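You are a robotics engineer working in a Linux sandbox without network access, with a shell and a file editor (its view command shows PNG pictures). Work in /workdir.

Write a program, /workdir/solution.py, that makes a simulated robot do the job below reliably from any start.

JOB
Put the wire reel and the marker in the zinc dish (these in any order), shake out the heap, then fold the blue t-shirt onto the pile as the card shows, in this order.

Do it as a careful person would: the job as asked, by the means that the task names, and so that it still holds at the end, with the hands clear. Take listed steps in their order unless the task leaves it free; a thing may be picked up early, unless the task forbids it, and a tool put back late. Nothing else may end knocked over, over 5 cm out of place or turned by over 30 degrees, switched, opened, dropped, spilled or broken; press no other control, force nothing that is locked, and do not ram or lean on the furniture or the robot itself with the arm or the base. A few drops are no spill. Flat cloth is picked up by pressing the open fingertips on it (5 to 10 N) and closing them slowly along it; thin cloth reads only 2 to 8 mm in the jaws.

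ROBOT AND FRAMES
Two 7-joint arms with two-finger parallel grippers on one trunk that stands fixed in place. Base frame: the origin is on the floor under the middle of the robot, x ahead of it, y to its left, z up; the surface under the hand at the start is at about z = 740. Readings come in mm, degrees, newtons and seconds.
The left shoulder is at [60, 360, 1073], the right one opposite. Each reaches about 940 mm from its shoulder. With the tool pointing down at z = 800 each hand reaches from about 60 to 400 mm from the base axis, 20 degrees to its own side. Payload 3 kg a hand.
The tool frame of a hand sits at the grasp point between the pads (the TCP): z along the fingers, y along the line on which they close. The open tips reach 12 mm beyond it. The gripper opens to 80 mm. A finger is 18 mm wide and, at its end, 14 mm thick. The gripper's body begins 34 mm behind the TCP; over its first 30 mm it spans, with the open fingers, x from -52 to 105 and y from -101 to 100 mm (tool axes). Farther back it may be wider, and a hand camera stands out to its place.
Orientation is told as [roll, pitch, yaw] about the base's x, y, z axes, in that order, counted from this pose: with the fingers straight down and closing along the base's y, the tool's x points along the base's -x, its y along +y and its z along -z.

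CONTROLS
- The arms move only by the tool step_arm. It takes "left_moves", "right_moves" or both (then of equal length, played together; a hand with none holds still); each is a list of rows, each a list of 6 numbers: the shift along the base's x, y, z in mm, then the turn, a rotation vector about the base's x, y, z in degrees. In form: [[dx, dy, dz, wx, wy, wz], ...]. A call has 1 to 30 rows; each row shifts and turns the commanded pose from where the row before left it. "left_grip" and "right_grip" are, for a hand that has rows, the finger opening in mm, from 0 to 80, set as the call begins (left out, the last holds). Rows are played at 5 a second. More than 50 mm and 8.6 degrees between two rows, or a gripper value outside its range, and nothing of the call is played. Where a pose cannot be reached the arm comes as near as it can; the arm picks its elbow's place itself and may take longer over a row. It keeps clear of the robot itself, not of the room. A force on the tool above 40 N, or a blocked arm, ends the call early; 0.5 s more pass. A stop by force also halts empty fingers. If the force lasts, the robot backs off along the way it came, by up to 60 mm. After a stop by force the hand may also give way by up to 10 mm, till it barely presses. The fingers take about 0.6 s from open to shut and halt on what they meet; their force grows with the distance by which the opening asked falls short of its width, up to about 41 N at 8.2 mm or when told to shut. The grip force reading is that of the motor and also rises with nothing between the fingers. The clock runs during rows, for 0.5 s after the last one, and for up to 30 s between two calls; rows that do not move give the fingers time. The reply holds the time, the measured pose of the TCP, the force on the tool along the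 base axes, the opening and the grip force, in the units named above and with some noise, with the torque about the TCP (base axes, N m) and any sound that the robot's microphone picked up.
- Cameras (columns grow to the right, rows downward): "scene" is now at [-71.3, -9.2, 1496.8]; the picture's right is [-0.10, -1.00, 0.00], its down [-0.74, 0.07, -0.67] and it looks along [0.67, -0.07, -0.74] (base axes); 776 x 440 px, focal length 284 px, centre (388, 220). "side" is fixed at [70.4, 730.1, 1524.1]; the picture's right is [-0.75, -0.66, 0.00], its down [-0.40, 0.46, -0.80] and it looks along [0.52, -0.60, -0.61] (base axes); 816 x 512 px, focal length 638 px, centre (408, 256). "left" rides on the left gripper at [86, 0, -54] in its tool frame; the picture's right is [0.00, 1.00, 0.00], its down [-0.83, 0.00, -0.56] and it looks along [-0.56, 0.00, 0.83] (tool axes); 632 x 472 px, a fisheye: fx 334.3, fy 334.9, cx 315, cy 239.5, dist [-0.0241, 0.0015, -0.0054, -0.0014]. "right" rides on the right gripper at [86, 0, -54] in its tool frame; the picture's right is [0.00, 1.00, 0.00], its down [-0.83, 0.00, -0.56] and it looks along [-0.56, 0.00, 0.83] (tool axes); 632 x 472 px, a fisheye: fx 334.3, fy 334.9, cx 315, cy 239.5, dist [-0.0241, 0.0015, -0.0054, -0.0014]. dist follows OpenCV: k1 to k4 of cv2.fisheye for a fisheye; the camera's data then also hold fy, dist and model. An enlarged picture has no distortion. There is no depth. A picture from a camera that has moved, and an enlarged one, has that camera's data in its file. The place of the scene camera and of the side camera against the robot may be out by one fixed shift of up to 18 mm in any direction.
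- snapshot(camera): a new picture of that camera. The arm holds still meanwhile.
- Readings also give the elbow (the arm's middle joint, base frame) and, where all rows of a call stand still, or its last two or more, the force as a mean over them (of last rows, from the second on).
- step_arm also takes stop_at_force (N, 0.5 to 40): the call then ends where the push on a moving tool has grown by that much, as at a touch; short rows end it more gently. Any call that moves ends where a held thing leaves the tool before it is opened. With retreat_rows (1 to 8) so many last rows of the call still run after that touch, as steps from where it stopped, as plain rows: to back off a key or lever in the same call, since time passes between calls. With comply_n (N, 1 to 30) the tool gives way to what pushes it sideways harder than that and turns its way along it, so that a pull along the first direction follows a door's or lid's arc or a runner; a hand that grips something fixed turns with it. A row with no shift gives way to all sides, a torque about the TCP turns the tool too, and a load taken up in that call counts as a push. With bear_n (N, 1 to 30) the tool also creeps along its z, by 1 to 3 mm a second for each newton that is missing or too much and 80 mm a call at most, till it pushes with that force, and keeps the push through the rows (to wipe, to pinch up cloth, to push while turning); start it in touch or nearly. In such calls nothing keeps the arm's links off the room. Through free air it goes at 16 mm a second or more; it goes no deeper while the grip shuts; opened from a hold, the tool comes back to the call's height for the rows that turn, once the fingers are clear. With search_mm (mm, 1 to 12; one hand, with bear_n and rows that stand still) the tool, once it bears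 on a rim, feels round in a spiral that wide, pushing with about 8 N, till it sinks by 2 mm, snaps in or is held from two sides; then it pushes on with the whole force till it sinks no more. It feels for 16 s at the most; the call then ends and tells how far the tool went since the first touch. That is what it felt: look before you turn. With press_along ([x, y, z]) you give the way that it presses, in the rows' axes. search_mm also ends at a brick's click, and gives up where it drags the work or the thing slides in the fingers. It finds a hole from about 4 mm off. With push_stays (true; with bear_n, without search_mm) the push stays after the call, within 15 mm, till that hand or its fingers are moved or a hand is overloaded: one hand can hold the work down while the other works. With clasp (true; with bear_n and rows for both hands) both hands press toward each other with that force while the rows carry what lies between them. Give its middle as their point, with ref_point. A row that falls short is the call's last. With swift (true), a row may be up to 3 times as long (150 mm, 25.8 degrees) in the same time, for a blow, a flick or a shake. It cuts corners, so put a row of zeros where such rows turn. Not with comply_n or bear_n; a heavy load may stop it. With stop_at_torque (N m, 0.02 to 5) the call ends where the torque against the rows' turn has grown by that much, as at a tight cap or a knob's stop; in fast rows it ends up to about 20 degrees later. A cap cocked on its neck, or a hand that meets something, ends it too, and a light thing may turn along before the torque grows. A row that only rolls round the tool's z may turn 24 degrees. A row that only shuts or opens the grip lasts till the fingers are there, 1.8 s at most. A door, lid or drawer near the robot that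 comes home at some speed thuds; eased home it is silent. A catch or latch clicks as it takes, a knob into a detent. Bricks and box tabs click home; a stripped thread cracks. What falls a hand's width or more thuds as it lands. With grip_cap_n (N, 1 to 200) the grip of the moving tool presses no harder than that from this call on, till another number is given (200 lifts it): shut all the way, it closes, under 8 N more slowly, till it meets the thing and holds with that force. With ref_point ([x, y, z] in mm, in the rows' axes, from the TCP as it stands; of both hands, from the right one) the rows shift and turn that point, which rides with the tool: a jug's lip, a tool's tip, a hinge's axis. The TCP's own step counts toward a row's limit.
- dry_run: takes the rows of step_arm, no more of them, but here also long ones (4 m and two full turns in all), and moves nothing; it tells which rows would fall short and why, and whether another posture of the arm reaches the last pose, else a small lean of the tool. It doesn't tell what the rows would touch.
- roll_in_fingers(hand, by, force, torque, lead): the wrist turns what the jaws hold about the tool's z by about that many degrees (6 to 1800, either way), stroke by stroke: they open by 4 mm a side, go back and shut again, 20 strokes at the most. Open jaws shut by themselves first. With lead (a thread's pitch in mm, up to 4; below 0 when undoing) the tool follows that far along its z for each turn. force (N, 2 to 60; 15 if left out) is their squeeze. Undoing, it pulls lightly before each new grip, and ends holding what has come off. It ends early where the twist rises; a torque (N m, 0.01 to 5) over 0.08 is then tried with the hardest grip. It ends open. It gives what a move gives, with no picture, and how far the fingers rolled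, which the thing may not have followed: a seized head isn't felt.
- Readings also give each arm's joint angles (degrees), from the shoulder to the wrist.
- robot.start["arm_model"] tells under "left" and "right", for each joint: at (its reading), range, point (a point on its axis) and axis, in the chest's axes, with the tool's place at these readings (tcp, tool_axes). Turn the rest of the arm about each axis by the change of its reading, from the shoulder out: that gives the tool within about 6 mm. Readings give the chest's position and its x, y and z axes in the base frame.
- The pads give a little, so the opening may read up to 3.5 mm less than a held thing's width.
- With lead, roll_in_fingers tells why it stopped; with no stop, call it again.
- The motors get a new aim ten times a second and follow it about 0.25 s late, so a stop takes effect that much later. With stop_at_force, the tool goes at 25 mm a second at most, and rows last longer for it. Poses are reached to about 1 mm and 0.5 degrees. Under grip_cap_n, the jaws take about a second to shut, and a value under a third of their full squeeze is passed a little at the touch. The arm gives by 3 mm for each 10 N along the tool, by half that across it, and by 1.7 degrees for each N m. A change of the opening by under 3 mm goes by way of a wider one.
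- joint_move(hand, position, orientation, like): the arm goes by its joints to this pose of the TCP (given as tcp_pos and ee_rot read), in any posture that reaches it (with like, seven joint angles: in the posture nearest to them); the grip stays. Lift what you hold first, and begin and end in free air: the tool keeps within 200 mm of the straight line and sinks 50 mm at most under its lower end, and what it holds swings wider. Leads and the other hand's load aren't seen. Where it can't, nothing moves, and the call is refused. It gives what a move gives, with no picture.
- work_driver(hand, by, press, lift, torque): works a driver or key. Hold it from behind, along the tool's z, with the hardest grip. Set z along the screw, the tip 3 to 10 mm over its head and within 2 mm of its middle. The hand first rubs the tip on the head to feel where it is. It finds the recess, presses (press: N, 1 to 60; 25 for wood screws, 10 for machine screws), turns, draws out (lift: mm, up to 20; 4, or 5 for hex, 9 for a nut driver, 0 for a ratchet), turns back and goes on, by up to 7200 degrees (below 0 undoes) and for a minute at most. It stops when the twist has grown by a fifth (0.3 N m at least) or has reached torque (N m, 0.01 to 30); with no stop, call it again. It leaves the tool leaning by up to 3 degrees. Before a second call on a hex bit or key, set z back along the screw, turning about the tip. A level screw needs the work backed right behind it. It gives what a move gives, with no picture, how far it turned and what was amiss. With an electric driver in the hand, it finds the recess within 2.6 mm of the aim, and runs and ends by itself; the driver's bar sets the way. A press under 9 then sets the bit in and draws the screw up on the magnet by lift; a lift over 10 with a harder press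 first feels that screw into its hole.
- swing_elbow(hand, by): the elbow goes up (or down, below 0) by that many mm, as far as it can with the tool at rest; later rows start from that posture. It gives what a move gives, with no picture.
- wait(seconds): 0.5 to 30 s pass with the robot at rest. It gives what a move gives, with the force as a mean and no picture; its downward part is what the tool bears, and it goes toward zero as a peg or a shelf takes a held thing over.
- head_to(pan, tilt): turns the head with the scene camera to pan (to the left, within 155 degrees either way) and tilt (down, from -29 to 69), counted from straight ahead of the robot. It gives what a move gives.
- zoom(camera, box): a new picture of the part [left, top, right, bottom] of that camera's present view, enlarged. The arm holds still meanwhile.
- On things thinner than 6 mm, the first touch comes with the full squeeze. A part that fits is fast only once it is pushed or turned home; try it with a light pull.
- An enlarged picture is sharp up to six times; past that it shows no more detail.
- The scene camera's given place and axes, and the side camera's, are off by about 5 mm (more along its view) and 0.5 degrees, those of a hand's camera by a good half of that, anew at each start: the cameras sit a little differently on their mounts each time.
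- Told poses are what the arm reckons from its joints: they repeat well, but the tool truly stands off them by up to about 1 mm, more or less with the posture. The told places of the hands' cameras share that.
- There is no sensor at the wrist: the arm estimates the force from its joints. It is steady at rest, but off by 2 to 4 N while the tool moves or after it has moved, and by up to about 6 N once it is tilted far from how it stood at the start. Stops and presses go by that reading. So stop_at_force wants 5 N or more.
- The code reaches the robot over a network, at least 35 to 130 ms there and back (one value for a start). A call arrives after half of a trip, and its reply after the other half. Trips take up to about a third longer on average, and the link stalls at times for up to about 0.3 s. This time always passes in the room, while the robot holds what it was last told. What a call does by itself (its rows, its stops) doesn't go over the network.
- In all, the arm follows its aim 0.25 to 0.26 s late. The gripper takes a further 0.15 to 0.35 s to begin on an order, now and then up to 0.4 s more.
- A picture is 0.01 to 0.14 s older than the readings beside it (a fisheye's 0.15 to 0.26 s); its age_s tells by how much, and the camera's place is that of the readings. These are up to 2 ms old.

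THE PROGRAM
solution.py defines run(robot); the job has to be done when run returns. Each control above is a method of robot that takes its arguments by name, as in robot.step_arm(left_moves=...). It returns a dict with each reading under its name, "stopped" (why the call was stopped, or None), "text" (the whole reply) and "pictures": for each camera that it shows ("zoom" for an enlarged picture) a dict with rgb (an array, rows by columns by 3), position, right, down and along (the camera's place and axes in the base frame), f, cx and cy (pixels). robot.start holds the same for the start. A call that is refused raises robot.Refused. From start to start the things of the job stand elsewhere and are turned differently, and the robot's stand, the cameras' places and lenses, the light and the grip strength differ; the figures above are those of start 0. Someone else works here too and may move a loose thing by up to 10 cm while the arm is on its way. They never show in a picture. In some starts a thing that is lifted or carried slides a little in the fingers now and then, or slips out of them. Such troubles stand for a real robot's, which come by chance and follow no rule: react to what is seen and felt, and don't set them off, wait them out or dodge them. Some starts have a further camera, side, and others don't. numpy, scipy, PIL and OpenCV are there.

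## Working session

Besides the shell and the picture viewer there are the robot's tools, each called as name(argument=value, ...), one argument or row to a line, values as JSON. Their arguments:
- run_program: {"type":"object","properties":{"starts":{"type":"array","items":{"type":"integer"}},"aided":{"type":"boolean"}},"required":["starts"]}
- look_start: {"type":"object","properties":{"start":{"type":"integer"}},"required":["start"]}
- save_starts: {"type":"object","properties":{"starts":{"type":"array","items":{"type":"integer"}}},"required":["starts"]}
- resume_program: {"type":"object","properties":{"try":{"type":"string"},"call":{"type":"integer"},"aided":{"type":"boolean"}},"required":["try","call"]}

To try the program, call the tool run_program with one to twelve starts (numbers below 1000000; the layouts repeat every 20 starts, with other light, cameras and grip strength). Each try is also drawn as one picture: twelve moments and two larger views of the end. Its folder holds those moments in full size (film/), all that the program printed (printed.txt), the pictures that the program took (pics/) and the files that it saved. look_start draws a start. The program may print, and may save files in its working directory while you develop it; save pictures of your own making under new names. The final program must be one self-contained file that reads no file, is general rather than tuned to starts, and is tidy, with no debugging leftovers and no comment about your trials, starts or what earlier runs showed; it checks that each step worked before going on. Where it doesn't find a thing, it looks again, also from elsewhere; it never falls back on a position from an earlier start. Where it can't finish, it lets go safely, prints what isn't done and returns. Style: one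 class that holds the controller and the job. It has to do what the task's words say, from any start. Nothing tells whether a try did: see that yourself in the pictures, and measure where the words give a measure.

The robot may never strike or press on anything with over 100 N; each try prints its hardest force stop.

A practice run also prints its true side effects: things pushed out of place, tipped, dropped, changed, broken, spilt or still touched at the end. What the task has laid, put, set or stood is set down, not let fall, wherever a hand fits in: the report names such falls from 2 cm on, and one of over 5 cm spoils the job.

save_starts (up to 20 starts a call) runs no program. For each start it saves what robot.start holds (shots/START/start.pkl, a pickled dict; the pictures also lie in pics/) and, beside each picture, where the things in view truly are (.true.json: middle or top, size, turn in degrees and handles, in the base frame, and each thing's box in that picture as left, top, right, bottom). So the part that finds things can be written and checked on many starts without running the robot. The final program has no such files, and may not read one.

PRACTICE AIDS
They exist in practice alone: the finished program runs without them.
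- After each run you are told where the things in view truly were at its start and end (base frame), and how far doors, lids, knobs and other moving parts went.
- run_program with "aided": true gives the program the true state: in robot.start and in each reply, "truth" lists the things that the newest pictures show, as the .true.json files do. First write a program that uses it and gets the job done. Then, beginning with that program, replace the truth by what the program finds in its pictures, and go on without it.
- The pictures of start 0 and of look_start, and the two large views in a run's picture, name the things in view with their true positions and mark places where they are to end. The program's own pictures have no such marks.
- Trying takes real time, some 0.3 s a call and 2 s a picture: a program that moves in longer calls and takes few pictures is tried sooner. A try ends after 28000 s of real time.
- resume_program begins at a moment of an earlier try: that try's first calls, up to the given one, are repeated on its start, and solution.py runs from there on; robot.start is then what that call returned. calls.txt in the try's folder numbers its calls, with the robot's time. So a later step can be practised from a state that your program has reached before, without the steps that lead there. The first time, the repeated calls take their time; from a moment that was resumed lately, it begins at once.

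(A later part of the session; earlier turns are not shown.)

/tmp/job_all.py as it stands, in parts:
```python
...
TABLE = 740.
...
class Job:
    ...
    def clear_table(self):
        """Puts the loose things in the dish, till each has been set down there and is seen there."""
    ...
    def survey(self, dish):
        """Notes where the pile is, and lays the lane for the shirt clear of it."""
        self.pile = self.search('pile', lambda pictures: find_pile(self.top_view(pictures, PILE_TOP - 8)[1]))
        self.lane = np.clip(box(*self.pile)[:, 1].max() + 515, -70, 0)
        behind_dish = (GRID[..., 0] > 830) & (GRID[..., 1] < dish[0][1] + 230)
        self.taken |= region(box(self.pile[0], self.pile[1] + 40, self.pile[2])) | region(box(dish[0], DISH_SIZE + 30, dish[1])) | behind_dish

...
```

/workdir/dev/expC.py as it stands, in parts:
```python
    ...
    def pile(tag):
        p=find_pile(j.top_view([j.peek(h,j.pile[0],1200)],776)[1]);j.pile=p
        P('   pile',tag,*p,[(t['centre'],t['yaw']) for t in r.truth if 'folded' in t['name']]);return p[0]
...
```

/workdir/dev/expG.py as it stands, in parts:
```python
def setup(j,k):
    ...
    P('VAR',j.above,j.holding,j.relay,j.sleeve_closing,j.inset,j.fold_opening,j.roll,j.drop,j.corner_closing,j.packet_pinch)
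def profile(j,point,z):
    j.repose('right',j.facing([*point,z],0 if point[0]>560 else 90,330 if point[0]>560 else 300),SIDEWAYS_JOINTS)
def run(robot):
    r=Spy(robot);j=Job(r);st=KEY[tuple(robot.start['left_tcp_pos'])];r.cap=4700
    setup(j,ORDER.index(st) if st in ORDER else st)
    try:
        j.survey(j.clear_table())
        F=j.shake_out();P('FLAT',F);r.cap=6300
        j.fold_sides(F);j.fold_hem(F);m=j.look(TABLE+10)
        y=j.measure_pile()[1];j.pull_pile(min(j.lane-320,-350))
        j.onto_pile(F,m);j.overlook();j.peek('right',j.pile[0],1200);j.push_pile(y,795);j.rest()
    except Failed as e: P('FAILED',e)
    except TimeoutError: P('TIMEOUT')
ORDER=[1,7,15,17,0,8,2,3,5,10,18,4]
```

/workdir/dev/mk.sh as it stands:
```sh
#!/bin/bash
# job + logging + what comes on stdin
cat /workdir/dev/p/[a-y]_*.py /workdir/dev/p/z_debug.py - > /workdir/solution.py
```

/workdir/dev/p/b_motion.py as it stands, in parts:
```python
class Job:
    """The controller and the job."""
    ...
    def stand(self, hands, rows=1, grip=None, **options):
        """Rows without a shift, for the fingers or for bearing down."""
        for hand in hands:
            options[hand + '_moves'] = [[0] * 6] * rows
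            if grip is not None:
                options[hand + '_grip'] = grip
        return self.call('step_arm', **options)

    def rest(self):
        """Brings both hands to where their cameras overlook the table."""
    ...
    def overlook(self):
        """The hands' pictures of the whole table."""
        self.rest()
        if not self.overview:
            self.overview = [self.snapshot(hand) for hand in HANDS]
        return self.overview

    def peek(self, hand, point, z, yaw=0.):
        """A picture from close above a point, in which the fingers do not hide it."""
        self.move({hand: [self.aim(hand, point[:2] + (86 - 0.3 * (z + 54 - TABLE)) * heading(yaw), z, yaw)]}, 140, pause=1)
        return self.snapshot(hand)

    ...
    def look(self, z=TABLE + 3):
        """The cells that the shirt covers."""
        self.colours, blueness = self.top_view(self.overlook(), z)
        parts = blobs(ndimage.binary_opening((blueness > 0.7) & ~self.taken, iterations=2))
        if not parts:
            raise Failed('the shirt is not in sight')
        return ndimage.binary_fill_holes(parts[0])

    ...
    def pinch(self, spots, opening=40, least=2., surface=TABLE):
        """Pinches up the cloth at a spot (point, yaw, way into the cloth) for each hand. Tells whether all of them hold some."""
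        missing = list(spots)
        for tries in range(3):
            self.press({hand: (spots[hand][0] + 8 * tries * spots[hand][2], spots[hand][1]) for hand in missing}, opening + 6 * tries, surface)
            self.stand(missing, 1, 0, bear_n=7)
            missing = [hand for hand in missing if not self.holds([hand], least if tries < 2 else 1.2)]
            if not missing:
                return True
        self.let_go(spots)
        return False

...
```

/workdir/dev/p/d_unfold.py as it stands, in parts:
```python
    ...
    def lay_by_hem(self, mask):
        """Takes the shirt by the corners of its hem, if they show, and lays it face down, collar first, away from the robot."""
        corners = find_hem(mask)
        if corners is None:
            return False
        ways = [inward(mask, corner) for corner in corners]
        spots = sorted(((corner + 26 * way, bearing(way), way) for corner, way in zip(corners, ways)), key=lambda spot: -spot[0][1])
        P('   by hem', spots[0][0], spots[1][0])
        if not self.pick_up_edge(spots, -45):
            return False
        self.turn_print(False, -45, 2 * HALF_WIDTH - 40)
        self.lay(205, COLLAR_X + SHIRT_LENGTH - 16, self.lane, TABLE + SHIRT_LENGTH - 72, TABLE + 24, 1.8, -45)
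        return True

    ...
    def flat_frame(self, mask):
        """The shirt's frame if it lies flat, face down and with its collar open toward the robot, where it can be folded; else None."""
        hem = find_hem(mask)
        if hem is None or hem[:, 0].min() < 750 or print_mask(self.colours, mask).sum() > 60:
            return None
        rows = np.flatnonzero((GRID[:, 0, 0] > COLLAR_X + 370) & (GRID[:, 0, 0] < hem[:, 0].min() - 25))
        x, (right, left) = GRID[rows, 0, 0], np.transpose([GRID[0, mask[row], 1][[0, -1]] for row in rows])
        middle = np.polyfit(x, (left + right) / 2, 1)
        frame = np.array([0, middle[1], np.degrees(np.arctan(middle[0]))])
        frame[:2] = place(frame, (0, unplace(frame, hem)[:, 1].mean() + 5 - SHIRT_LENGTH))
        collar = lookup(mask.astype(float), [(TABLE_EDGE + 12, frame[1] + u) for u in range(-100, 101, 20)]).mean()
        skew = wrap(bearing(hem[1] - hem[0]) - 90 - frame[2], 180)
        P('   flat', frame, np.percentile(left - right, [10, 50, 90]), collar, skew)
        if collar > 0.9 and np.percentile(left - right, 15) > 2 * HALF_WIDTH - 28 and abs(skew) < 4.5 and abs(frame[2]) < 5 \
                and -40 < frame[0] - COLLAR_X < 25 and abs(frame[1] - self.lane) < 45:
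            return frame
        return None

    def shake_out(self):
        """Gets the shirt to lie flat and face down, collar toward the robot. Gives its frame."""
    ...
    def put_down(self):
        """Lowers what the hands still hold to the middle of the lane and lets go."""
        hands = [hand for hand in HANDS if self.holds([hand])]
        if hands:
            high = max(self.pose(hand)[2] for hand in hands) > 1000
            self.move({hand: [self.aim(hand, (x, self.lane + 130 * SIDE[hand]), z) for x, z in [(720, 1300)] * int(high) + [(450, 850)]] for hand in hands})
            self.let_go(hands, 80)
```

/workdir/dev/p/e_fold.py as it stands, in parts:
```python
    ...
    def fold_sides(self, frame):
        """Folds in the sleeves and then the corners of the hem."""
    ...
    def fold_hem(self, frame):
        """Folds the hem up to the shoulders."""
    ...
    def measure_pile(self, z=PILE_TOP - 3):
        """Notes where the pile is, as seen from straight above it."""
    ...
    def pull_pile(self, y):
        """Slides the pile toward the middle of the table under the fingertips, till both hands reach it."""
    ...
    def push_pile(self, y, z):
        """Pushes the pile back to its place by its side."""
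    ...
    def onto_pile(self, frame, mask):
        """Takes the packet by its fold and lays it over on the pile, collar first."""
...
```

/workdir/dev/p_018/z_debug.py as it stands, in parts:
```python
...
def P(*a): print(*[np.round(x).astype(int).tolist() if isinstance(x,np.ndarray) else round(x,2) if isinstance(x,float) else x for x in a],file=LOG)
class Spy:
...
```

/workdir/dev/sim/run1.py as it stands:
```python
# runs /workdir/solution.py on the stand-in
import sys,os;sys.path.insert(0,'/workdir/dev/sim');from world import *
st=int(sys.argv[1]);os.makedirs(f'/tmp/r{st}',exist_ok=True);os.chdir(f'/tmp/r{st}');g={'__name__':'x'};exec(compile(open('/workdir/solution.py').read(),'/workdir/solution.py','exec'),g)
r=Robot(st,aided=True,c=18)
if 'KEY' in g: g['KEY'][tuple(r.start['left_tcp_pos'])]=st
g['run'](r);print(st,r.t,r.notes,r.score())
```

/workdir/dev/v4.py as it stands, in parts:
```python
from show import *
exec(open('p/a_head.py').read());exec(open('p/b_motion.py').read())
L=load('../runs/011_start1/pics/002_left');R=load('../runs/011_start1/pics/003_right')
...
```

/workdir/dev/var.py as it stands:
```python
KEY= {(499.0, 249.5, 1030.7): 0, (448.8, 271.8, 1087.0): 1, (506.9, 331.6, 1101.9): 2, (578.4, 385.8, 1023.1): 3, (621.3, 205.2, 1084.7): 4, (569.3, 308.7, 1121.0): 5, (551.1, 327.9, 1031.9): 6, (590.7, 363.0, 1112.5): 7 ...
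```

```bash
cd /workdir/runs; grep -v 'rest<\|rest \|   ok True' 021_start4/log.txt | cut -c1-235; grep '!\|False\|elbow' 021_start1/log.txt | cut -c1-250
```

```text
#2 t3.2|7 <lambda><sweep 3  l:518,146,1432 F-1,-2,2 w79.9 r[2,-6,-46] q[19,1,6,63,0,110,-20] r:517,-284,1431 F-2,-1,3 w79.9 r[-1,-2,45] q[11,-4,-2,68,0,114,-36]
#3 t0.0|8  snapshot scene
     shirt 503,-347,743 477,-243,742 621,-334,752 436,-322,741 527,-144,744 top 884 open 0.12
#4 t5.6|11 <lambda><sweep 8  l:208,144,1430 F0,-1,1 w79.9 r[0,0,-45] q[24,-39,14,96,10,121,-4] r:208,-286,1430 F0,-1,-1 w79.9 r[0,0,45] q[13,-49,4,102,4,127,-27]
#5 t10.2|16 <lambda><sweep 15  l:833,144,764 F0,-1,1 w79.9 r[6,-10,-45] q[14,66,2,62,-3,39,-28] r:834,-285,765 F-1,-1,-1 w79.9 r[-2,-3,45] q[7,65,-2,63,2,49,-40]
#6 t12.6|20 slip_off<lay 1  l:833,144,764 F0,-2,0 w18.2 r[6,-10,-45] q[14,66,2,62,-3,39,-28] r:834,-285,765 F-1,-1,0 w18.2 r[-2,-3,45] q[7,65,-2,63,2,49,-40]
#7 t13.9|23 slip_off<lay 3  l:861,144,853 F0,0,-2 w36.3 r[8,-14,-46] q[13,61,3,60,-3,44,-29] r:862,-285,854 F0,0,-1 w36.0 r[-7,-8,45] q[7,58,-2,63,2,49,-40]
#9 t18.8|34 press 6  l:836,44,893 F0,0,-1 w36.0 r[-7,-16,1] q[19,58,5,59,-6,45,25] r:835,-184,893 F0,-1,-1 w36.3 r[2,-8,0] q[10,53,4,65,-3,54,14]
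#10 t20.1|36 press 3  l:836,42,765 F0,-1,2 w36.0 r[0,-22,0] q[25,73,-3,54,-12,34,33] r:837,-182,762 F0,-1,0 w36.3 r[0,-10,0] q[12,66,1,62,-5,42,16]
#11 t21.6|38 press 3  l:839,42,758 F1,-1,0 w36.0 r[0,-22,0] q[25,75,-3,51,-11,35,33] r:838,-182,754 F0,-1,1 w36.3 r[0,-10,0] q[12,68,1,61,-5,42,16]
     ! stopped in row 3 (right hand): the force on the tool passed its limit at 40 N (the readings are from after the stop); the commanded pose is now the measured one
#12 t22.7|40 press 3  l:839,41,754 F-1,-2,1 w36.3 r[0,-22,0] q[24,76,-3,49,-11,35,32] r:838,-182,754 F0,-1,0 w36.3 r[0,-10,0] q[12,68,1,61,-5,42,16]
     ! stopped in row 3 (left hand): the force on the tool passed its limit at 40 N (the readings are from after the stop); the commanded pose is now the measured one
#13 t24.0|43 press 3  l:840,41,755 F-3,0,5 w36.0 r[0,-22,0] q[24,76,-3,48,-11,35,32] r:838,-182,754 F-4,-2,6 w36.3 r[0,-10,0] q[12,68,1,60,-5,42,16]
#14 t26.0|46 <lambda> 3  l:801,44,895 F0,-2,-1 w36.0 r[-4,-9,0] q[20,54,5,63,-5,52,25] r:800,-183,896 F0,-1,0 w36.3 r[0,0,0] q[11,50,3,68,-3,62,15]
#15 t27.5|49 <lambda> 4  l:560,44,998 F2,0,-3 w36.0 r[0,0,0] q[24,12,9,115,-2,54,34] r:560,-184,998 F0,-1,-1 w36.3 r[0,0,0] q[13,2,6,128,0,50,20]
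#16 t29.7|52 <lambda> 4  l:330,42,952 F0,0,0 w36.0 r[0,0,0] q[32,-12,18,151,6,41,46] r:331,-183,952 F0,-1,-1 w36.3 r[-1,2,0] q[22,-29,13,166,9,45,27]
#17 t31.9|55 <lambda> 3  l:294,44,800 F1,0,0 w36.0 r[0,0,0] q[35,12,15,156,-16,12,66] r:294,-182,800 F-1,0,-2 w36.3 r[-7,10,0] q[18,3,18,166,-3,22,39]
#18 t33.1|57 slip_off 1  l:294,44,800 F1,1,0 w18.2 r[0,0,0] q[35,12,15,156,-16,13,66] r:294,-182,800 F0,0,-1 w18.5 r[-7,10,0] q[18,3,18,166,-3,22,39]
#19 t34.7|59 slip_off 3  l:266,43,891 F-1,-2,0 w36.0 r[0,0,0] q[34,-9,25,160,8,28,52] r:267,-182,890 F0,-1,-1 w36.3 r[-12,14,-1] q[23,-19,20,166,8,50,34]
#21 t40.1|68 press 6  l:836,148,891 F0,0,0 w36.0 r[4,-7,-45] q[17,56,-3,61,3,55,-31]
#22 t42.2|70 press 3  l:835,148,758 F0,-2,0 w36.0 r[0,-12,-45] q[13,68,2,59,7,43,-36]
#23 t43.4|73 press 3  l:836,147,754 F-4,1,5 w35.6 r[0,-12,-45] q[13,70,2,57,7,43,-36]
#24 t45.4|76  6  l:835,14,763 F0,-1,-1 w36.0 r[9,-23,-47] q[24,74,-1,53,2,29,-22]
#25 t46.6|79 slip_off 1  l:835,14,763 F0,-1,0 w17.8 r[9,-23,-47] q[24,74,-1,53,2,29,-22]
#26 t47.8|82 slip_off 3  l:834,-13,852 F0,-1,-1 w36.0 r[8,-22,-47] q[26,66,-1,54,1,36,-20]
#28 t52.5|93 press 6  r:835,-288,892 F0,0,1 w36.3 r[-2,-2,45] q[10,53,-8,66,7,59,-43]
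#29 t53.9|95 press 3  r:835,-288,757 F0,-2,1 w36.3 r[0,-6,45] q[7,65,-4,64,10,47,-46]
#30 t55.1|97 press 3  r:836,-287,754 F-3,-1,4 w36.6 r[0,-6,45] q[7,66,-4,63,10,47,-46]
#31 t57.1|100  6  r:835,-155,764 F-1,-1,-1 w36.3 r[-5,-9,46] q[17,68,-4,60,5,43,-33]
#32 t58.4|102 slip_off 1  r:835,-155,764 F0,0,0 w18.5 r[-5,-9,46] q[17,68,-4,60,5,43,-33]
#33 t59.6|103 slip_off 3  r:835,-127,852 F-1,0,-1 w36.3 r[-5,-9,46] q[19,59,-4,62,4,49,-30]
#35 t63.9|110 press 4  l:299,260,890 F2,0,1 w35.6 r[-3,22,-30] q[40,-18,-19,166,-7,54,-2]
#36 t65.1|112 press 3  l:300,259,760 F2,0,0 w35.6 r[0,18,-30] q[40,12,-14,166,5,20,-9]
#37 t66.4|113 press 3  l:299,260,755 F1,-1,1 w35.6 r[0,18,-30] q[40,14,-13,166,6,18,-10]
#38 t67.6|115 press 3  l:298,261,754 F0,1,7 w35.6 r[0,18,-30] q[40,14,-13,166,6,18,-10]
#39 t68.8|117  2  l:298,261,952 F1,-1,0 w35.6 r[0,18,-30] q[40,-33,-17,166,-12,64,3]
#41 t72.9|123 <lambda><sweep 5  l:440,44,1180 F1,-2,-1 w79.9 r[0,0,-90] q[51,-12,-10,116,-2,76,-48] r:439,-184,1180 F1,-1,0 w79.9 r[0,0,90] q[48,-28,-19,129,-9,78,-57]
#42 t75.5|128 <lambda><sweep 9  l:660,-275,1180 F0,-2,0 w79.9 r[30,-28,-97] q[51,46,-8,50,7,45,-46] r:661,-504,1180 F-1,-1,0 w79.9 r[0,0,90] q[31,15,-52,89,12,82,-111]
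#43 t79.1|132 <lambda><sweep 15  l:311,-276,930 F2,0,0 w79.9 r[0,0,-90] q[72,32,-4,95,2,53,-23] r:311,-504,931 F2,0,-1 w79.9 r[10,-6,90] q[15,-37,-50,164,-32,59,-96]
#44 t80.7|135 slip_off<lay 1  l:311,-276,930 F1,0,0 w18.2 r[0,0,-90] q[72,32,-4,95,2,53,-23] r:311,-504,931 F-1,-1,-1 w18.2 r[10,-6,90] q[15,-37,-50,164,-32,59,-96]
#45 t82.1|137 slip_off<lay 3  l:283,-276,1020 F1,0,-1 w36.3 r[0,0,-90] q[74,25,-4,92,2,64,-21] r:283,-505,1020 F0,-1,-1 w36.3 r[5,-3,90] q[5,-58,-37,164,-30,76,-96]
```

```bash
cd /workdir/dev; python3 - <<'E'
s=open('p/b_motion.py').read()
s=s.replace("""            self.stand(missing, 1, 0, bear_n=7)
""","""            if self.stand(missing, 1, 0, bear_n=7)['stopped']:
                self.stand(missing, 1, 0)
""")
open('p/b_motion.py','w').write(s)
s=open('expG.py').read()
a=s.index('def profile');b=s.index('ORDER=')
s=s[:a]+'''def run(robot):
    r=Spy(robot);j=Job(r);st=KEY[tuple(robot.start['left_tcp_pos'])];r.cap=4200
    setup(j,ORDER.index(st) if st in ORDER else st)
    try:
        j.survey(j.clear_table())
        while 1:
            r.cap=4200;F=j.shake_out();P('FLAT',F);r.cap=5800
            try: j.fold_sides(F);j.fold_hem(F);break
            except Failed as e: P('FAILED',e);j.put_down()
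        m=j.look(TABLE+10)
        y=j.measure_pile()[1];j.pull_pile(min(j.lane-320,-350))
        j.onto_pile(F,m);j.overlook();j.peek('right',j.pile[0],1200);j.push_pile(y,795);j.rest()
    except Failed as e: P('FAILED',e)
    except TimeoutError: P('TIMEOUT')
'''+s[b:]
open('expG.py','w').write(s)
E
(cat var.py; echo; cat expG.py) | ./mk.sh; cd sim; export OMP_NUM_THREADS=1; (timeout 400 python3 run1.py 7 | tail -2 & timeout 400 python3 run1.py 4 | tail -2; wait); grep -v '^#\|shirt\|sag\|lowest' /tmp/r7/log.txt /tmp/r4/log.txt | cut -c1-150 | tail -70
```

```text
7 426.2016000001783 ['set wire reel fall -4', 'set marker fall -4'] {'far': -149, 'near': 66, 'left': 574, 'right': -550, 'top': -11, 'printup': -1.0, 'neck': [-229.0, 568.0], 'indish': [True, True]}
4 815.2511999995256 ['set wire reel fall -0', 'set marker fall -4'] {'far': 62, 'near': 25, 'left': 928, 'right': -451, 'top': -7, 'printup': -1.0, 'neck': [141.0, 915.0], 'indish': [True, True]}
/tmp/r4/log.txt:   collar [646, -330, 99] 10.657367
/tmp/r4/log.txt:   by hem [766, 151] [792, -281]
/tmp/r4/log.txt:   hangs 426.7 344529 0
/tmp/r4/log.txt:   fits 269438 0
/tmp/r4/log.txt:   flat [127, -80, 1] [468, 470, 478] 1.0 -0.57
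/tmp/r4/log.txt:   collar [816, 10, 188] 10.329676
/tmp/r4/log.txt:   by hem [772, 145] [774, -288]
/tmp/r4/log.txt:   hangs 426.6 345348 0
/tmp/r4/log.txt:   fits 270138 0
/tmp/r4/log.txt:   flat [126, -76, 0] [465, 470, 478] 1.0 -0.48
/tmp/r4/log.txt:   diagonal 639.91 170739
/tmp/r4/log.txt:   fits 166462 366
/tmp/r4/log.txt:   collar [517, 184, 234] 4.3761406
/tmp/r4/log.txt:   diagonal 740.07 75690
/tmp/r4/log.txt:   diagonal 709.95 84042
/tmp/r4/log.txt:   diagonal 717.15 221553
/tmp/r4/log.txt:   fits 228644 0
/tmp/r4/log.txt:   collar [643, 168, 222] 1.1606979
/tmp/r4/log.txt:   hangs 394.0 300537 0
/tmp/r4/log.txt:   swap 394.0 -30.0 [326, -59] [702, -39]
/tmp/r4/log.txt:   hangs 370.8 254709 336
/tmp/r4/log.txt:   fits 268050 0
/tmp/r4/log.txt:   flat [133, -73, -1] [468, 470, 472] 1.0 -0.51
/tmp/r4/log.txt:   collar [825, -16, 186] 10.482358
/tmp/r4/log.txt:   by hem [785, 134] [776, -299]
/tmp/r4/log.txt:   hangs 426.8 333792 0
/tmp/r4/log.txt:   fits 278781 0
/tmp/r4/log.txt:   flat [131, -81, 1] [462, 470, 478] 1.0 0.47
/tmp/r4/log.txt:   collar [823, -146, 174] 10.132698
/tmp/r4/log.txt:   by hem [771, 151] [783, -284]
/tmp/r4/log.txt:   hangs 429.4 345483 0
/tmp/r4/log.txt:   fits 270456 0
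/tmp/r4/log.txt:   flat [125, -73, 0] [468, 472, 478] 1.0 0.1
/tmp/r4/log.txt:   collar [815, -140, 173] 10.50545
/tmp/r4/log.txt:   by hem [771, 146] [773, -289]
/tmp/r4/log.txt:   hangs 429.0 344628 0
/tmp/r4/log.txt:   fits 269325 0
/tmp/r4/log.txt:   flat [125, -73, 0] [466, 470, 478] 1.0 0.25
/tmp/r4/log.txt:   diagonal 639.4 173574
/tmp/r4/log.txt:   fits 181612 0
/tmp/r4/log.txt:   collar [536, 173, 232] 5.111948
/tmp/r4/log.txt:   diagonal 711.73 70353
/tmp/r4/log.txt:   diagonal 700.47 93825
/tmp/r4/log.txt:   diagonal 724.13 208773
/tmp/r4/log.txt:   fits 233131 0
/tmp/r4/log.txt:   collar [641, 162, 221] 1.2332727
/tmp/r4/log.txt:   hangs 393.8 286839 0
/tmp/r4/log.txt:   swap 393.8 -30.0 [331, -53] [713, -53]
/tmp/r4/log.txt:   hangs 375.4 269181 360
/tmp/r4/log.txt:   fits 267344 0
/tmp/r4/log.txt:   flat [138, -63, -2] [470, 472, 475] 1.0 -0.6
/tmp/r4/log.txt:   collar [441, -331, 89] 10.3683195
/tmp/r4/log.txt:   by hem [793, 135] [776, -296]
/tmp/r4/log.txt:   hangs 425.0 331848 0
/tmp/r4/log.txt:   fits 280169 0
/tmp/r4/log.txt:   flat [133, -95, 2] [468, 472, 475] 1.0 0.91
/tmp/r4/log.txt:   collar [826, -132, 177] 10.65191
/tmp/r4/log.txt:   by hem [767, 150] [791, -280]
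/tmp/r4/log.txt:   hangs 424.9 341487 0
/tmp/r4/log.txt:   fits 270106 0
/tmp/r4/log.txt:   flat [127, -75, 0] [468, 470, 475] 1.0 -0.15
/tmp/r4/log.txt:   collar [817, -136, 173] 10.189809
/tmp/r4/log.txt:   by hem [774, 143] [774, -288]
/tmp/r4/log.txt:   hangs 425.6 342189 0
/tmp/r4/log.txt:   fits 270856 0
/tmp/r4/log.txt:   flat [127, -75, 0] [465, 472, 478] 1.0 -0.58
/tmp/r4/log.txt:   diagonal 655.97 174294
/tmp/r4/log.txt:   fits 173181 0
/tmp/r4/log.txt:   collar [465, 204, 245] 5.9073286
/tmp/r4/log.txt:   diagonal 739.11 215181
```

```bash
cd /workdir/dev; grep -v '^#\|shirt\|sag\|lowest' /tmp/r7/log.txt | cut -c1-150 | tail -12; sed -i 's/TABLE + SHIRT_LENGTH - 72/TABLE + SHIRT_LENGTH - 62/; s/-40 < frame\[0\] - COLLAR_X < 25/-60 < frame[0] - COLLAR_X < 28/' p/d_unfold.py; (cat var.py; echo; cat expG.py) | ./mk.sh; python3 -m py_compile ../solution.py
```

```text
   corner left [164, 659]
   corner right [-161, 660]
   strip [0, -146, -142, -140, -138, -136, -136, -138, -136, -136, -134, -134, -134, -134, -134] [0, 138, 138, 140, 140, 140, 138, 140, 136, 136, 136,
   hem [114, 665] [-112, 669]
   pile [469, -559] [358, 282] 0.0
   pile [469, -559] [357, 282] 0.0
   pile [468, -559] [360, 283] 0.23
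   pile [467, -559] [356, 282] 0.0
   pile [468, -559] [360, 283] 0.23
   pile [467, -559] [356, 283] 0.16
   pile [468, -559] [360, 283] 0.22
FAILED the pile could not be pulled into reach
```

run_program(
  starts=[1,7,15,17,0,8,2,3,5,10,18,4],
  aided=true,
)

```text
start 1: the program ran to its end; ended at 192 s after 117 calls; force stops 0; side effects: work shirt is still touched; picture: runs/022_start1/film.png
truly, at the start (base frame, mm): wire reel middle [412.0, 139.0, 754.0], turned 101.0 degrees; odds dish top [763.0, -525.0, 744.0], turned -90.0 degrees; marker middle [460.0, -288.0, 749.0], turned 57.0 degrees; blue t-shirt middle [496.0, -53.0, 784.0], its own corners (two of the hem, then the upper outer ends) [[503.0, -147.0, 743.0], [477.0, -43.0, 742.0], [621.0, -134.0, 752.0], [436.0, -122.0, 741.0]], the middle of its top edge [527.0, 56.0, 744.0], 12% lying open; red towel middle [677.0, 470.0, 760.0], its own corners [[639.0, 465.0, 741.0], [599.0, 400.0, 762.0], [626.0, 426.0, 772.0], [707.0, 592.0, 741.0]], 25% lying open
truly, at the end (base frame, mm): wire reel middle [775.0, -524.0, 758.0], turned 90.0 degrees; odds dish top [755.0, -525.0, 744.0], turned -90.0 degrees; marker middle [718.0, -518.0, 753.0], turned 89.0 degrees; blue t-shirt middle [505.0, 26.0, 746.0], its own corners (two of the hem, then the upper outer ends) [[830.0, -156.0, 742.0], [827.0, 166.0, 741.0], [299.0, 174.0, 757.0], [321.0, -206.0, 742.0]], the middle of its top edge [225.0, 61.0, 696.0], 75% lying open; red towel middle [677.0, 470.0, 760.0], its own corners [[639.0, 465.0, 741.0], [599.0, 400.0, 762.0], [626.0, 426.0, 772.0], [707.0, 592.0, 741.0]], 25% lying open; zinc dish middle [755.0, -525.0, 753.0], turned -90.0 degrees; folding card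 middle [938.0, -525.0, 873.0], turned -90.0 degrees

start 7: the program ran to its end; ended at 209 s after 126 calls; force stops 0; side effects: work shirt is still touched; picture: runs/022_start7/film.png
truly, at the start (base frame, mm): wire reel middle [416.0, 174.0, 754.0], turned 64.0 degrees; odds dish top [763.0, -525.0, 744.0], turned -90.0 degrees; marker middle [474.0, -283.0, 749.0], turned 51.0 degrees; blue t-shirt middle [496.0, -53.0, 784.0], its own corners (two of the hem, then the upper outer ends) [[503.0, -147.0, 743.0], [477.0, -43.0, 742.0], [621.0, -134.0, 752.0], [436.0, -122.0, 741.0]], the middle of its top edge [527.0, 56.0, 744.0], 12% lying open; red towel middle [677.0, 470.0, 760.0], its own corners [[639.0, 465.0, 741.0], [599.0, 400.0, 762.0], [626.0, 426.0, 772.0], [707.0, 592.0, 741.0]], 25% lying open; bent rod middle [625.0, 632.0, 762.0], turned -88.0 degrees
truly, at the end (base frame, mm): wire reel middle [790.0, -530.0, 758.0], turned 64.0 degrees; odds dish top [758.0, -525.0, 744.0], turned -90.0 degrees; marker middle [731.0, -530.0, 753.0], turned 90.0 degrees; blue t-shirt middle [624.0, -20.0, 1246.0], its own corners (two of the hem, then the upper outer ends) [[619.0, 56.0, 1295.0], [618.0, 21.0, 1602.0], [550.0, -7.0, 1101.0], [651.0, -109.0, 939.0]], the middle of its top edge [706.0, 3.0, 978.0], 8% lying open; folded blue t-shirt middle [456.0, -559.0, 769.0], turned -91.0 degrees

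start 15: the program ran to its end; ended at 188 s after 118 calls; force stops 0; side effects: work shirt is still touched; picture: runs/022_start15/film.png
truly, at the start (base frame, mm): wire reel middle [453.0, 192.0, 754.0], turned 119.0 degrees; odds dish top [763.0, -525.0, 744.0], turned -90.0 degrees; marker middle [376.0, -295.0, 749.0], turned 79.0 degrees; blue t-shirt middle [496.0, -53.0, 784.0], its own corners (two of the hem, then the upper outer ends) [[503.0, -147.0, 743.0], [477.0, -43.0, 742.0], [621.0, -133.0, 752.0], [436.0, -122.0, 741.0]], the middle of its top edge [527.0, 56.0, 744.0], 12% lying open; red towel middle [677.0, 470.0, 760.0], its own corners [[638.0, 465.0, 741.0], [599.0, 400.0, 762.0], [626.0, 427.0, 772.0], [707.0, 593.0, 741.0]], 25% lying open
truly, at the end (base frame, mm): wire reel middle [792.0, -531.0, 758.0], turned 121.0 degrees; odds dish top [763.0, -525.0, 744.0], turned -90.0 degrees; marker middle [733.0, -522.0, 753.0], turned 89.0 degrees; blue t-shirt middle [513.0, 12.0, 746.0], its own corners (two of the hem, then the upper outer ends) [[832.0, -175.0, 759.0], [827.0, 167.0, 741.0], [332.0, 213.0, 741.0], [311.0, -172.0, 760.0]], the middle of its top edge [229.0, 1.0, 699.0], 78% lying open; red towel middle [677.0, 470.0, 760.0], its own corners [[638.0, 465.0, 741.0], [599.0, 400.0, 762.0], [626.0, 427.0, 772.0], [707.0, 593.0, 741.0]], 25% lying open; zinc dish middle [763.0, -525.0, 753.0], turned -90.0 degrees; folding card middle [938.0, -525.0, 873.0], turned -90.0 degrees

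start 17: the program ran to its end; ended at 180 s after 115 calls; force stops 0; side effects: work shirt is still touched; picture: runs/022_start17/film.png
truly, at the start (base frame, mm): wire reel middle [447.0, 187.0, 754.0], turned 108.0 degrees; odds dish top [763.0, -525.0, 744.0], turned -90.0 degrees; marker middle [446.0, -284.0, 749.0], turned 93.0 degrees; blue t-shirt middle [496.0, -53.0, 784.0], its own corners (two of the hem, then the upper outer ends) [[503.0, -147.0, 743.0], [477.0, -43.0, 742.0], [621.0, -133.0, 752.0], [436.0, -122.0, 741.0]], the middle of its top edge [527.0, 56.0, 744.0], 12% lying open; red towel middle [677.0, 470.0, 760.0], its own corners [[638.0, 465.0, 741.0], [599.0, 400.0, 762.0], [626.0, 427.0, 772.0], [707.0, 593.0, 741.0]], 25% lying open
truly, at the end (base frame, mm): wire reel middle [790.0, -523.0, 758.0], turned 109.0 degrees; odds dish top [763.0, -525.0, 744.0], turned -90.0 degrees; marker middle [734.0, -523.0, 753.0], turned 89.0 degrees; blue t-shirt middle [518.0, -173.0, 755.0], its own corners (two of the hem, then the upper outer ends) [[705.0, 52.0, 749.0], [325.0, 54.0, 741.0], [343.0, -377.0, 741.0], [661.0, -77.0, 745.0]], the middle of its top edge [478.0, -122.0, 745.0], 45% lying open; red towel middle [677.0, 470.0, 760.0], its own corners [[638.0, 465.0, 741.0], [599.0, 400.0, 762.0], [626.0, 427.0, 772.0], [707.0, 593.0, 741.0]], 25% lying open

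start 0: the program ran to its end; ended at 197 s after 119 calls; force stops 0; side effects: work shirt is still touched; picture: runs/022_start0/film.png
truly, at the start (base frame, mm): wire reel middle [384.0, 66.0, 754.0], turned 73.0 degrees; odds dish top [763.0, -625.0, 744.0], turned -90.0 degrees; marker middle [492.0, -398.0, 749.0], turned 52.0 degrees; blue t-shirt middle [496.0, -153.0, 784.0], its own corners (two of the hem, then the upper outer ends) [[503.0, -247.0, 743.0], [477.0, -143.0, 742.0], [621.0, -234.0, 752.0], [436.0, -222.0, 741.0]], the middle of its top edge [527.0, -44.0, 744.0], 12% lying open; red towel middle [677.0, 370.0, 760.0], its own corners [[639.0, 365.0, 741.0], [599.0, 300.0, 762.0], [626.0, 326.0, 772.0], [707.0, 492.0, 741.0]], 25% lying open; clamp strap middle [503.0, 539.0, 756.0], turned 2.0 degrees; wing nut middle [426.0, 539.0, 759.0], turned -50.0 degrees; bent rod middle [625.0, 532.0, 762.0], turned -88.0 degrees
truly, at the end (base frame, mm): wire reel middle [787.0, -625.0, 758.0], turned 70.0 degrees; odds dish top [763.0, -625.0, 744.0], turned -90.0 degrees; marker middle [731.0, -622.0, 753.0], turned -90.0 degrees; blue t-shirt middle [515.0, -27.0, 746.0], its own corners (two of the hem, then the upper outer ends) [[849.0, 158.0, 769.0], [845.0, -200.0, 752.0], [380.0, -244.0, 741.0], [314.0, 218.0, 752.0]], the middle of its top edge [224.0, -44.0, 708.0], 79% lying open; red towel middle [677.0, 370.0, 760.0], its own corners [[639.0, 365.0, 741.0], [599.0, 300.0, 762.0], [626.0, 326.0, 772.0], [707.0, 492.0, 741.0]], 25% lying open; bent rod middle [625.0, 532.0, 762.0], turned -88.0 degrees; zinc dish middle [763.0, -625.0, 753.0], turned -90.0 degrees

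start 8: the program ran to its end; ended at 185 s after 118 calls; force stops 0; side effects: work shirt is still touched; picture: runs/022_start8/film.png
truly, at the start (base frame, mm): wire reel middle [414.0, 55.0, 754.0], turned 66.0 degrees; odds dish top [763.0, -625.0, 744.0], turned -90.0 degrees; marker middle [478.0, -376.0, 749.0], turned 88.0 degrees; blue t-shirt middle [496.0, -153.0, 784.0], its own corners (two of the hem, then the upper outer ends) [[503.0, -247.0, 743.0], [477.0, -143.0, 742.0], [621.0, -234.0, 752.0], [436.0, -222.0, 741.0]], the middle of its top edge [527.0, -44.0, 744.0], 12% lying open; red towel middle [677.0, 370.0, 760.0], its own corners [[639.0, 365.0, 741.0], [599.0, 300.0, 762.0], [626.0, 326.0, 772.0], [707.0, 492.0, 741.0]], 25% lying open
truly, at the end (base frame, mm): wire reel middle [788.0, -629.0, 758.0], turned 60.0 degrees; odds dish top [761.0, -625.0, 744.0], turned -90.0 degrees; marker middle [730.0, -628.0, 753.0], turned -90.0 degrees; blue t-shirt middle [501.0, -13.0, 937.0], its own corners (two of the hem, then the upper outer ends) [[744.0, -174.0, 744.0], [325.0, -41.0, 741.0], [296.0, 146.0, 1008.0], [684.0, -158.0, 1121.0]], the middle of its top edge [488.0, 107.0, 1053.0], 26% lying open

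start 2: the program ran to its end; ended at 286 s after 159 calls; force stops 1, the hardest at 40 N; side effects: none; picture: runs/022_start2/film.png
truly, at the start (base frame, mm): wire reel middle [415.0, 139.0, 754.0], turned 75.0 degrees; odds dish top [763.0, -525.0, 744.0], turned -90.0 degrees; marker middle [479.0, -296.0, 749.0], turned 60.0 degrees; blue t-shirt middle [541.0, -36.0, 784.0], its own corners (two of the hem, then the upper outer ends) [[533.0, 57.0, 743.0], [559.0, -47.0, 742.0], [415.0, 44.0, 752.0], [600.0, 32.0, 741.0]], the middle of its top edge [509.0, -146.0, 744.0], 12% lying open; red towel middle [677.0, 470.0, 760.0], its own corners [[638.0, 465.0, 741.0], [599.0, 400.0, 762.0], [626.0, 427.0, 772.0], [707.0, 593.0, 741.0]], 25% lying open
truly, at the end (base frame, mm): wire reel middle [789.0, -524.0, 758.0], turned 75.0 degrees; odds dish top [763.0, -525.0, 744.0], turned -90.0 degrees; marker middle [732.0, -515.0, 753.0], turned 90.0 degrees; blue t-shirt middle [501.0, 17.0, 749.0], its own corners (two of the hem, then the upper outer ends) [[834.0, 219.0, 760.0], [848.0, -167.0, 751.0], [454.0, -170.0, 743.0], [331.0, 29.0, 770.0]], the middle of its top edge [234.0, -19.0, 716.0], 61% lying open

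start 3: the program ran to its end; ended at 190 s after 117 calls; force stops 0; side effects: work shirt is still touched; picture: runs/022_start3/film.png
truly, at the start (base frame, mm): wire reel middle [459.0, 185.0, 754.0], turned 94.0 degrees; odds dish top [763.0, -525.0, 744.0], turned -90.0 degrees; marker middle [465.0, -300.0, 749.0], turned 72.0 degrees; blue t-shirt middle [541.0, -36.0, 784.0], its own corners (two of the hem, then the upper outer ends) [[533.0, 57.0, 743.0], [559.0, -47.0, 742.0], [415.0, 44.0, 752.0], [600.0, 32.0, 741.0]], the middle of its top edge [509.0, -146.0, 744.0], 12% lying open; red towel middle [677.0, 470.0, 760.0], its own corners [[638.0, 465.0, 741.0], [599.0, 400.0, 762.0], [626.0, 427.0, 772.0], [707.0, 593.0, 741.0]], 25% lying open; bent rod middle [624.0, 632.0, 762.0], turned -88.0 degrees; clamp strap middle [503.0, 639.0, 756.0], turned 2.0 degrees; wing nut middle [426.0, 639.0, 759.0], turned -50.0 degrees; bent rod middle [624.0, 714.0, 762.0], turned -92.0 degrees; clamp strap middle [503.0, 714.0, 756.0], turned -3.0 degrees; rod board middle [551.0, 714.0, 749.0], turned -90.0 degrees; wing nut middle [426.0, 714.0, 759.0], turned -70.0 degrees
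truly, at the end (base frame, mm): wire reel middle [788.0, -525.0, 758.0], turned 95.0 degrees; odds dish top [763.0, -525.0, 744.0], turned -90.0 degrees; marker middle [731.0, -520.0, 753.0], turned 90.0 degrees; blue t-shirt middle [209.0, -27.0, 1083.0], its own corners (two of the hem, then the upper outer ends) [[239.0, 192.0, 1402.0], [219.0, -220.0, 1401.0], [214.0, -258.0, 891.0], [262.0, 201.0, 868.0]], the middle of its top edge [201.0, -36.0, 790.0], 12% lying open

start 5: the program ran to its end; ended at 213 s after 131 calls; force stops 0; side effects: none; picture: runs/022_start5/film.png
truly, at the start (base frame, mm): wire reel middle [431.0, 153.0, 754.0], turned 69.0 degrees; odds dish top [763.0, -525.0, 744.0], turned -90.0 degrees; marker middle [397.0, -280.0, 749.0], turned 59.0 degrees; blue t-shirt middle [541.0, -36.0, 784.0], its own corners (two of the hem, then the upper outer ends) [[533.0, 57.0, 743.0], [559.0, -47.0, 742.0], [415.0, 44.0, 752.0], [600.0, 32.0, 741.0]], the middle of its top edge [509.0, -146.0, 744.0], 12% lying open; red towel middle [677.0, 470.0, 760.0], its own corners [[638.0, 465.0, 741.0], [599.0, 400.0, 762.0], [626.0, 427.0, 772.0], [707.0, 593.0, 741.0]], 25% lying open
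truly, at the end (base frame, mm): wire reel middle [796.0, -534.0, 768.0], turned 73.0 degrees; odds dish top [763.0, -525.0, 744.0], turned -90.0 degrees; marker middle [731.0, -520.0, 753.0], turned 85.0 degrees; blue t-shirt middle [406.0, -6.0, 747.0], its own corners (two of the hem, then the upper outer ends) [[553.0, -183.0, 754.0], [350.0, -399.0, 753.0], [721.0, -32.0, 743.0], [352.0, 298.0, 756.0]], the middle of its top edge [479.0, 248.0, 742.0], 60% lying open

start 10: the program ran to its end; ended at 217 s after 127 calls; force stops 0; side effects: work shirt is still touched; picture: runs/022_start10/film.png
truly, at the start (base frame, mm): wire reel middle [439.0, 192.0, 754.0], turned 117.0 degrees; odds dish top [763.0, -525.0, 744.0], turned -90.0 degrees; marker middle [451.0, -275.0, 749.0], turned 87.0 degrees; blue t-shirt middle [541.0, -36.0, 784.0], its own corners (two of the hem, then the upper outer ends) [[533.0, 57.0, 743.0], [559.0, -47.0, 742.0], [415.0, 44.0, 752.0], [600.0, 32.0, 741.0]], the middle of its top edge [509.0, -146.0, 744.0], 12% lying open; red towel middle [677.0, 470.0, 760.0], its own corners [[638.0, 465.0, 741.0], [599.0, 400.0, 762.0], [626.0, 427.0, 772.0], [707.0, 593.0, 741.0]], 25% lying open
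truly, at the end (base frame, mm): wire reel middle [793.0, -530.0, 758.0], turned 113.0 degrees; odds dish top [763.0, -525.0, 744.0], turned -90.0 degrees; marker middle [737.0, -524.0, 753.0], turned 90.0 degrees; blue t-shirt middle [586.0, 21.0, 1254.0], its own corners (two of the hem, then the upper outer ends) [[690.0, -33.0, 1374.0], [622.0, -14.0, 1477.0], [525.0, -87.0, 1056.0], [653.0, 52.0, 985.0]], the middle of its top edge [477.0, -15.0, 1008.0], 11% lying open; red towel middle [677.0, 470.0, 760.0], its own corners [[638.0, 465.0, 741.0], [599.0, 400.0, 762.0], [626.0, 427.0, 772.0], [707.0, 593.0, 741.0]], 25% lying open
the shirt slipped out or the hand met something

start 18: the program ran to its end; ended at 219 s after 141 calls; force stops 3, the hardest at 40 N; side effects: none; picture: runs/022_start18/film.png
truly, at the start (base frame, mm): wire reel middle [386.0, 72.0, 754.0], turned 49.0 degrees; odds dish top [763.0, -625.0, 744.0], turned -90.0 degrees; marker middle [469.0, -391.0, 749.0], turned 72.0 degrees; blue t-shirt middle [541.0, -136.0, 784.0], its own corners (two of the hem, then the upper outer ends) [[533.0, -43.0, 743.0], [559.0, -147.0, 742.0], [415.0, -56.0, 752.0], [600.0, -68.0, 741.0]], the middle of its top edge [509.0, -246.0, 744.0], 12% lying open; red towel middle [677.0, 370.0, 760.0], its own corners [[638.0, 365.0, 741.0], [599.0, 300.0, 762.0], [626.0, 327.0, 772.0], [707.0, 493.0, 741.0]], 25% lying open
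truly, at the end (base frame, mm): wire reel middle [786.0, -626.0, 758.0], turned 41.0 degrees; odds dish top [763.0, -625.0, 744.0], turned -90.0 degrees; marker middle [732.0, -628.0, 753.0], turned -91.0 degrees; blue t-shirt middle [501.0, -35.0, 745.0], its own corners (two of the hem, then the upper outer ends) [[853.0, 186.0, 759.0], [851.0, -254.0, 742.0], [300.0, -206.0, 776.0], [392.0, -76.0, 756.0]], the middle of its top edge [232.0, 22.0, 711.0], 73% lying open

start 4: the program ran to its end; ended at 198 s after 117 calls; force stops 0; side effects: work shirt is still touched; picture: runs/022_start4/film.png
truly, at the start (base frame, mm): wire reel middle [457.0, -33.0, 754.0], turned 98.0 degrees; odds dish top [763.0, -725.0, 744.0], turned -90.0 degrees; marker middle [430.0, -502.0, 749.0], turned 76.0 degrees; blue t-shirt middle [496.0, -253.0, 784.0], its own corners (two of the hem, then the upper outer ends) [[503.0, -347.0, 743.0], [477.0, -243.0, 742.0], [621.0, -334.0, 752.0], [436.0, -322.0, 741.0]], the middle of its top edge [527.0, -144.0, 744.0], 12% lying open; red towel middle [677.0, 270.0, 760.0], its own corners [[639.0, 265.0, 741.0], [599.0, 200.0, 762.0], [626.0, 226.0, 772.0], [707.0, 392.0, 741.0]], 25% lying open; bent rod middle [625.0, 432.0, 762.0], turned -88.0 degrees; clamp strap middle [503.0, 439.0, 756.0], turned 2.0 degrees; bent rod middle [625.0, 514.0, 762.0], turned -92.0 degrees; wing nut middle [426.0, 439.0, 759.0], turned -50.0 degrees
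truly, at the end (base frame, mm): wire reel middle [787.0, -729.0, 758.0], turned 88.0 degrees; odds dish top [762.0, -725.0, 744.0], turned -90.0 degrees; marker middle [728.0, -731.0, 753.0], turned -91.0 degrees; blue t-shirt middle [526.0, -133.0, 863.0], its own corners (two of the hem, then the upper outer ends) [[641.0, -159.0, 1143.0], [411.0, 71.0, 1111.0], [227.0, -158.0, 721.0], [716.0, -237.0, 741.0]], the middle of its top edge [494.0, -156.0, 742.0], 32% lying open
```

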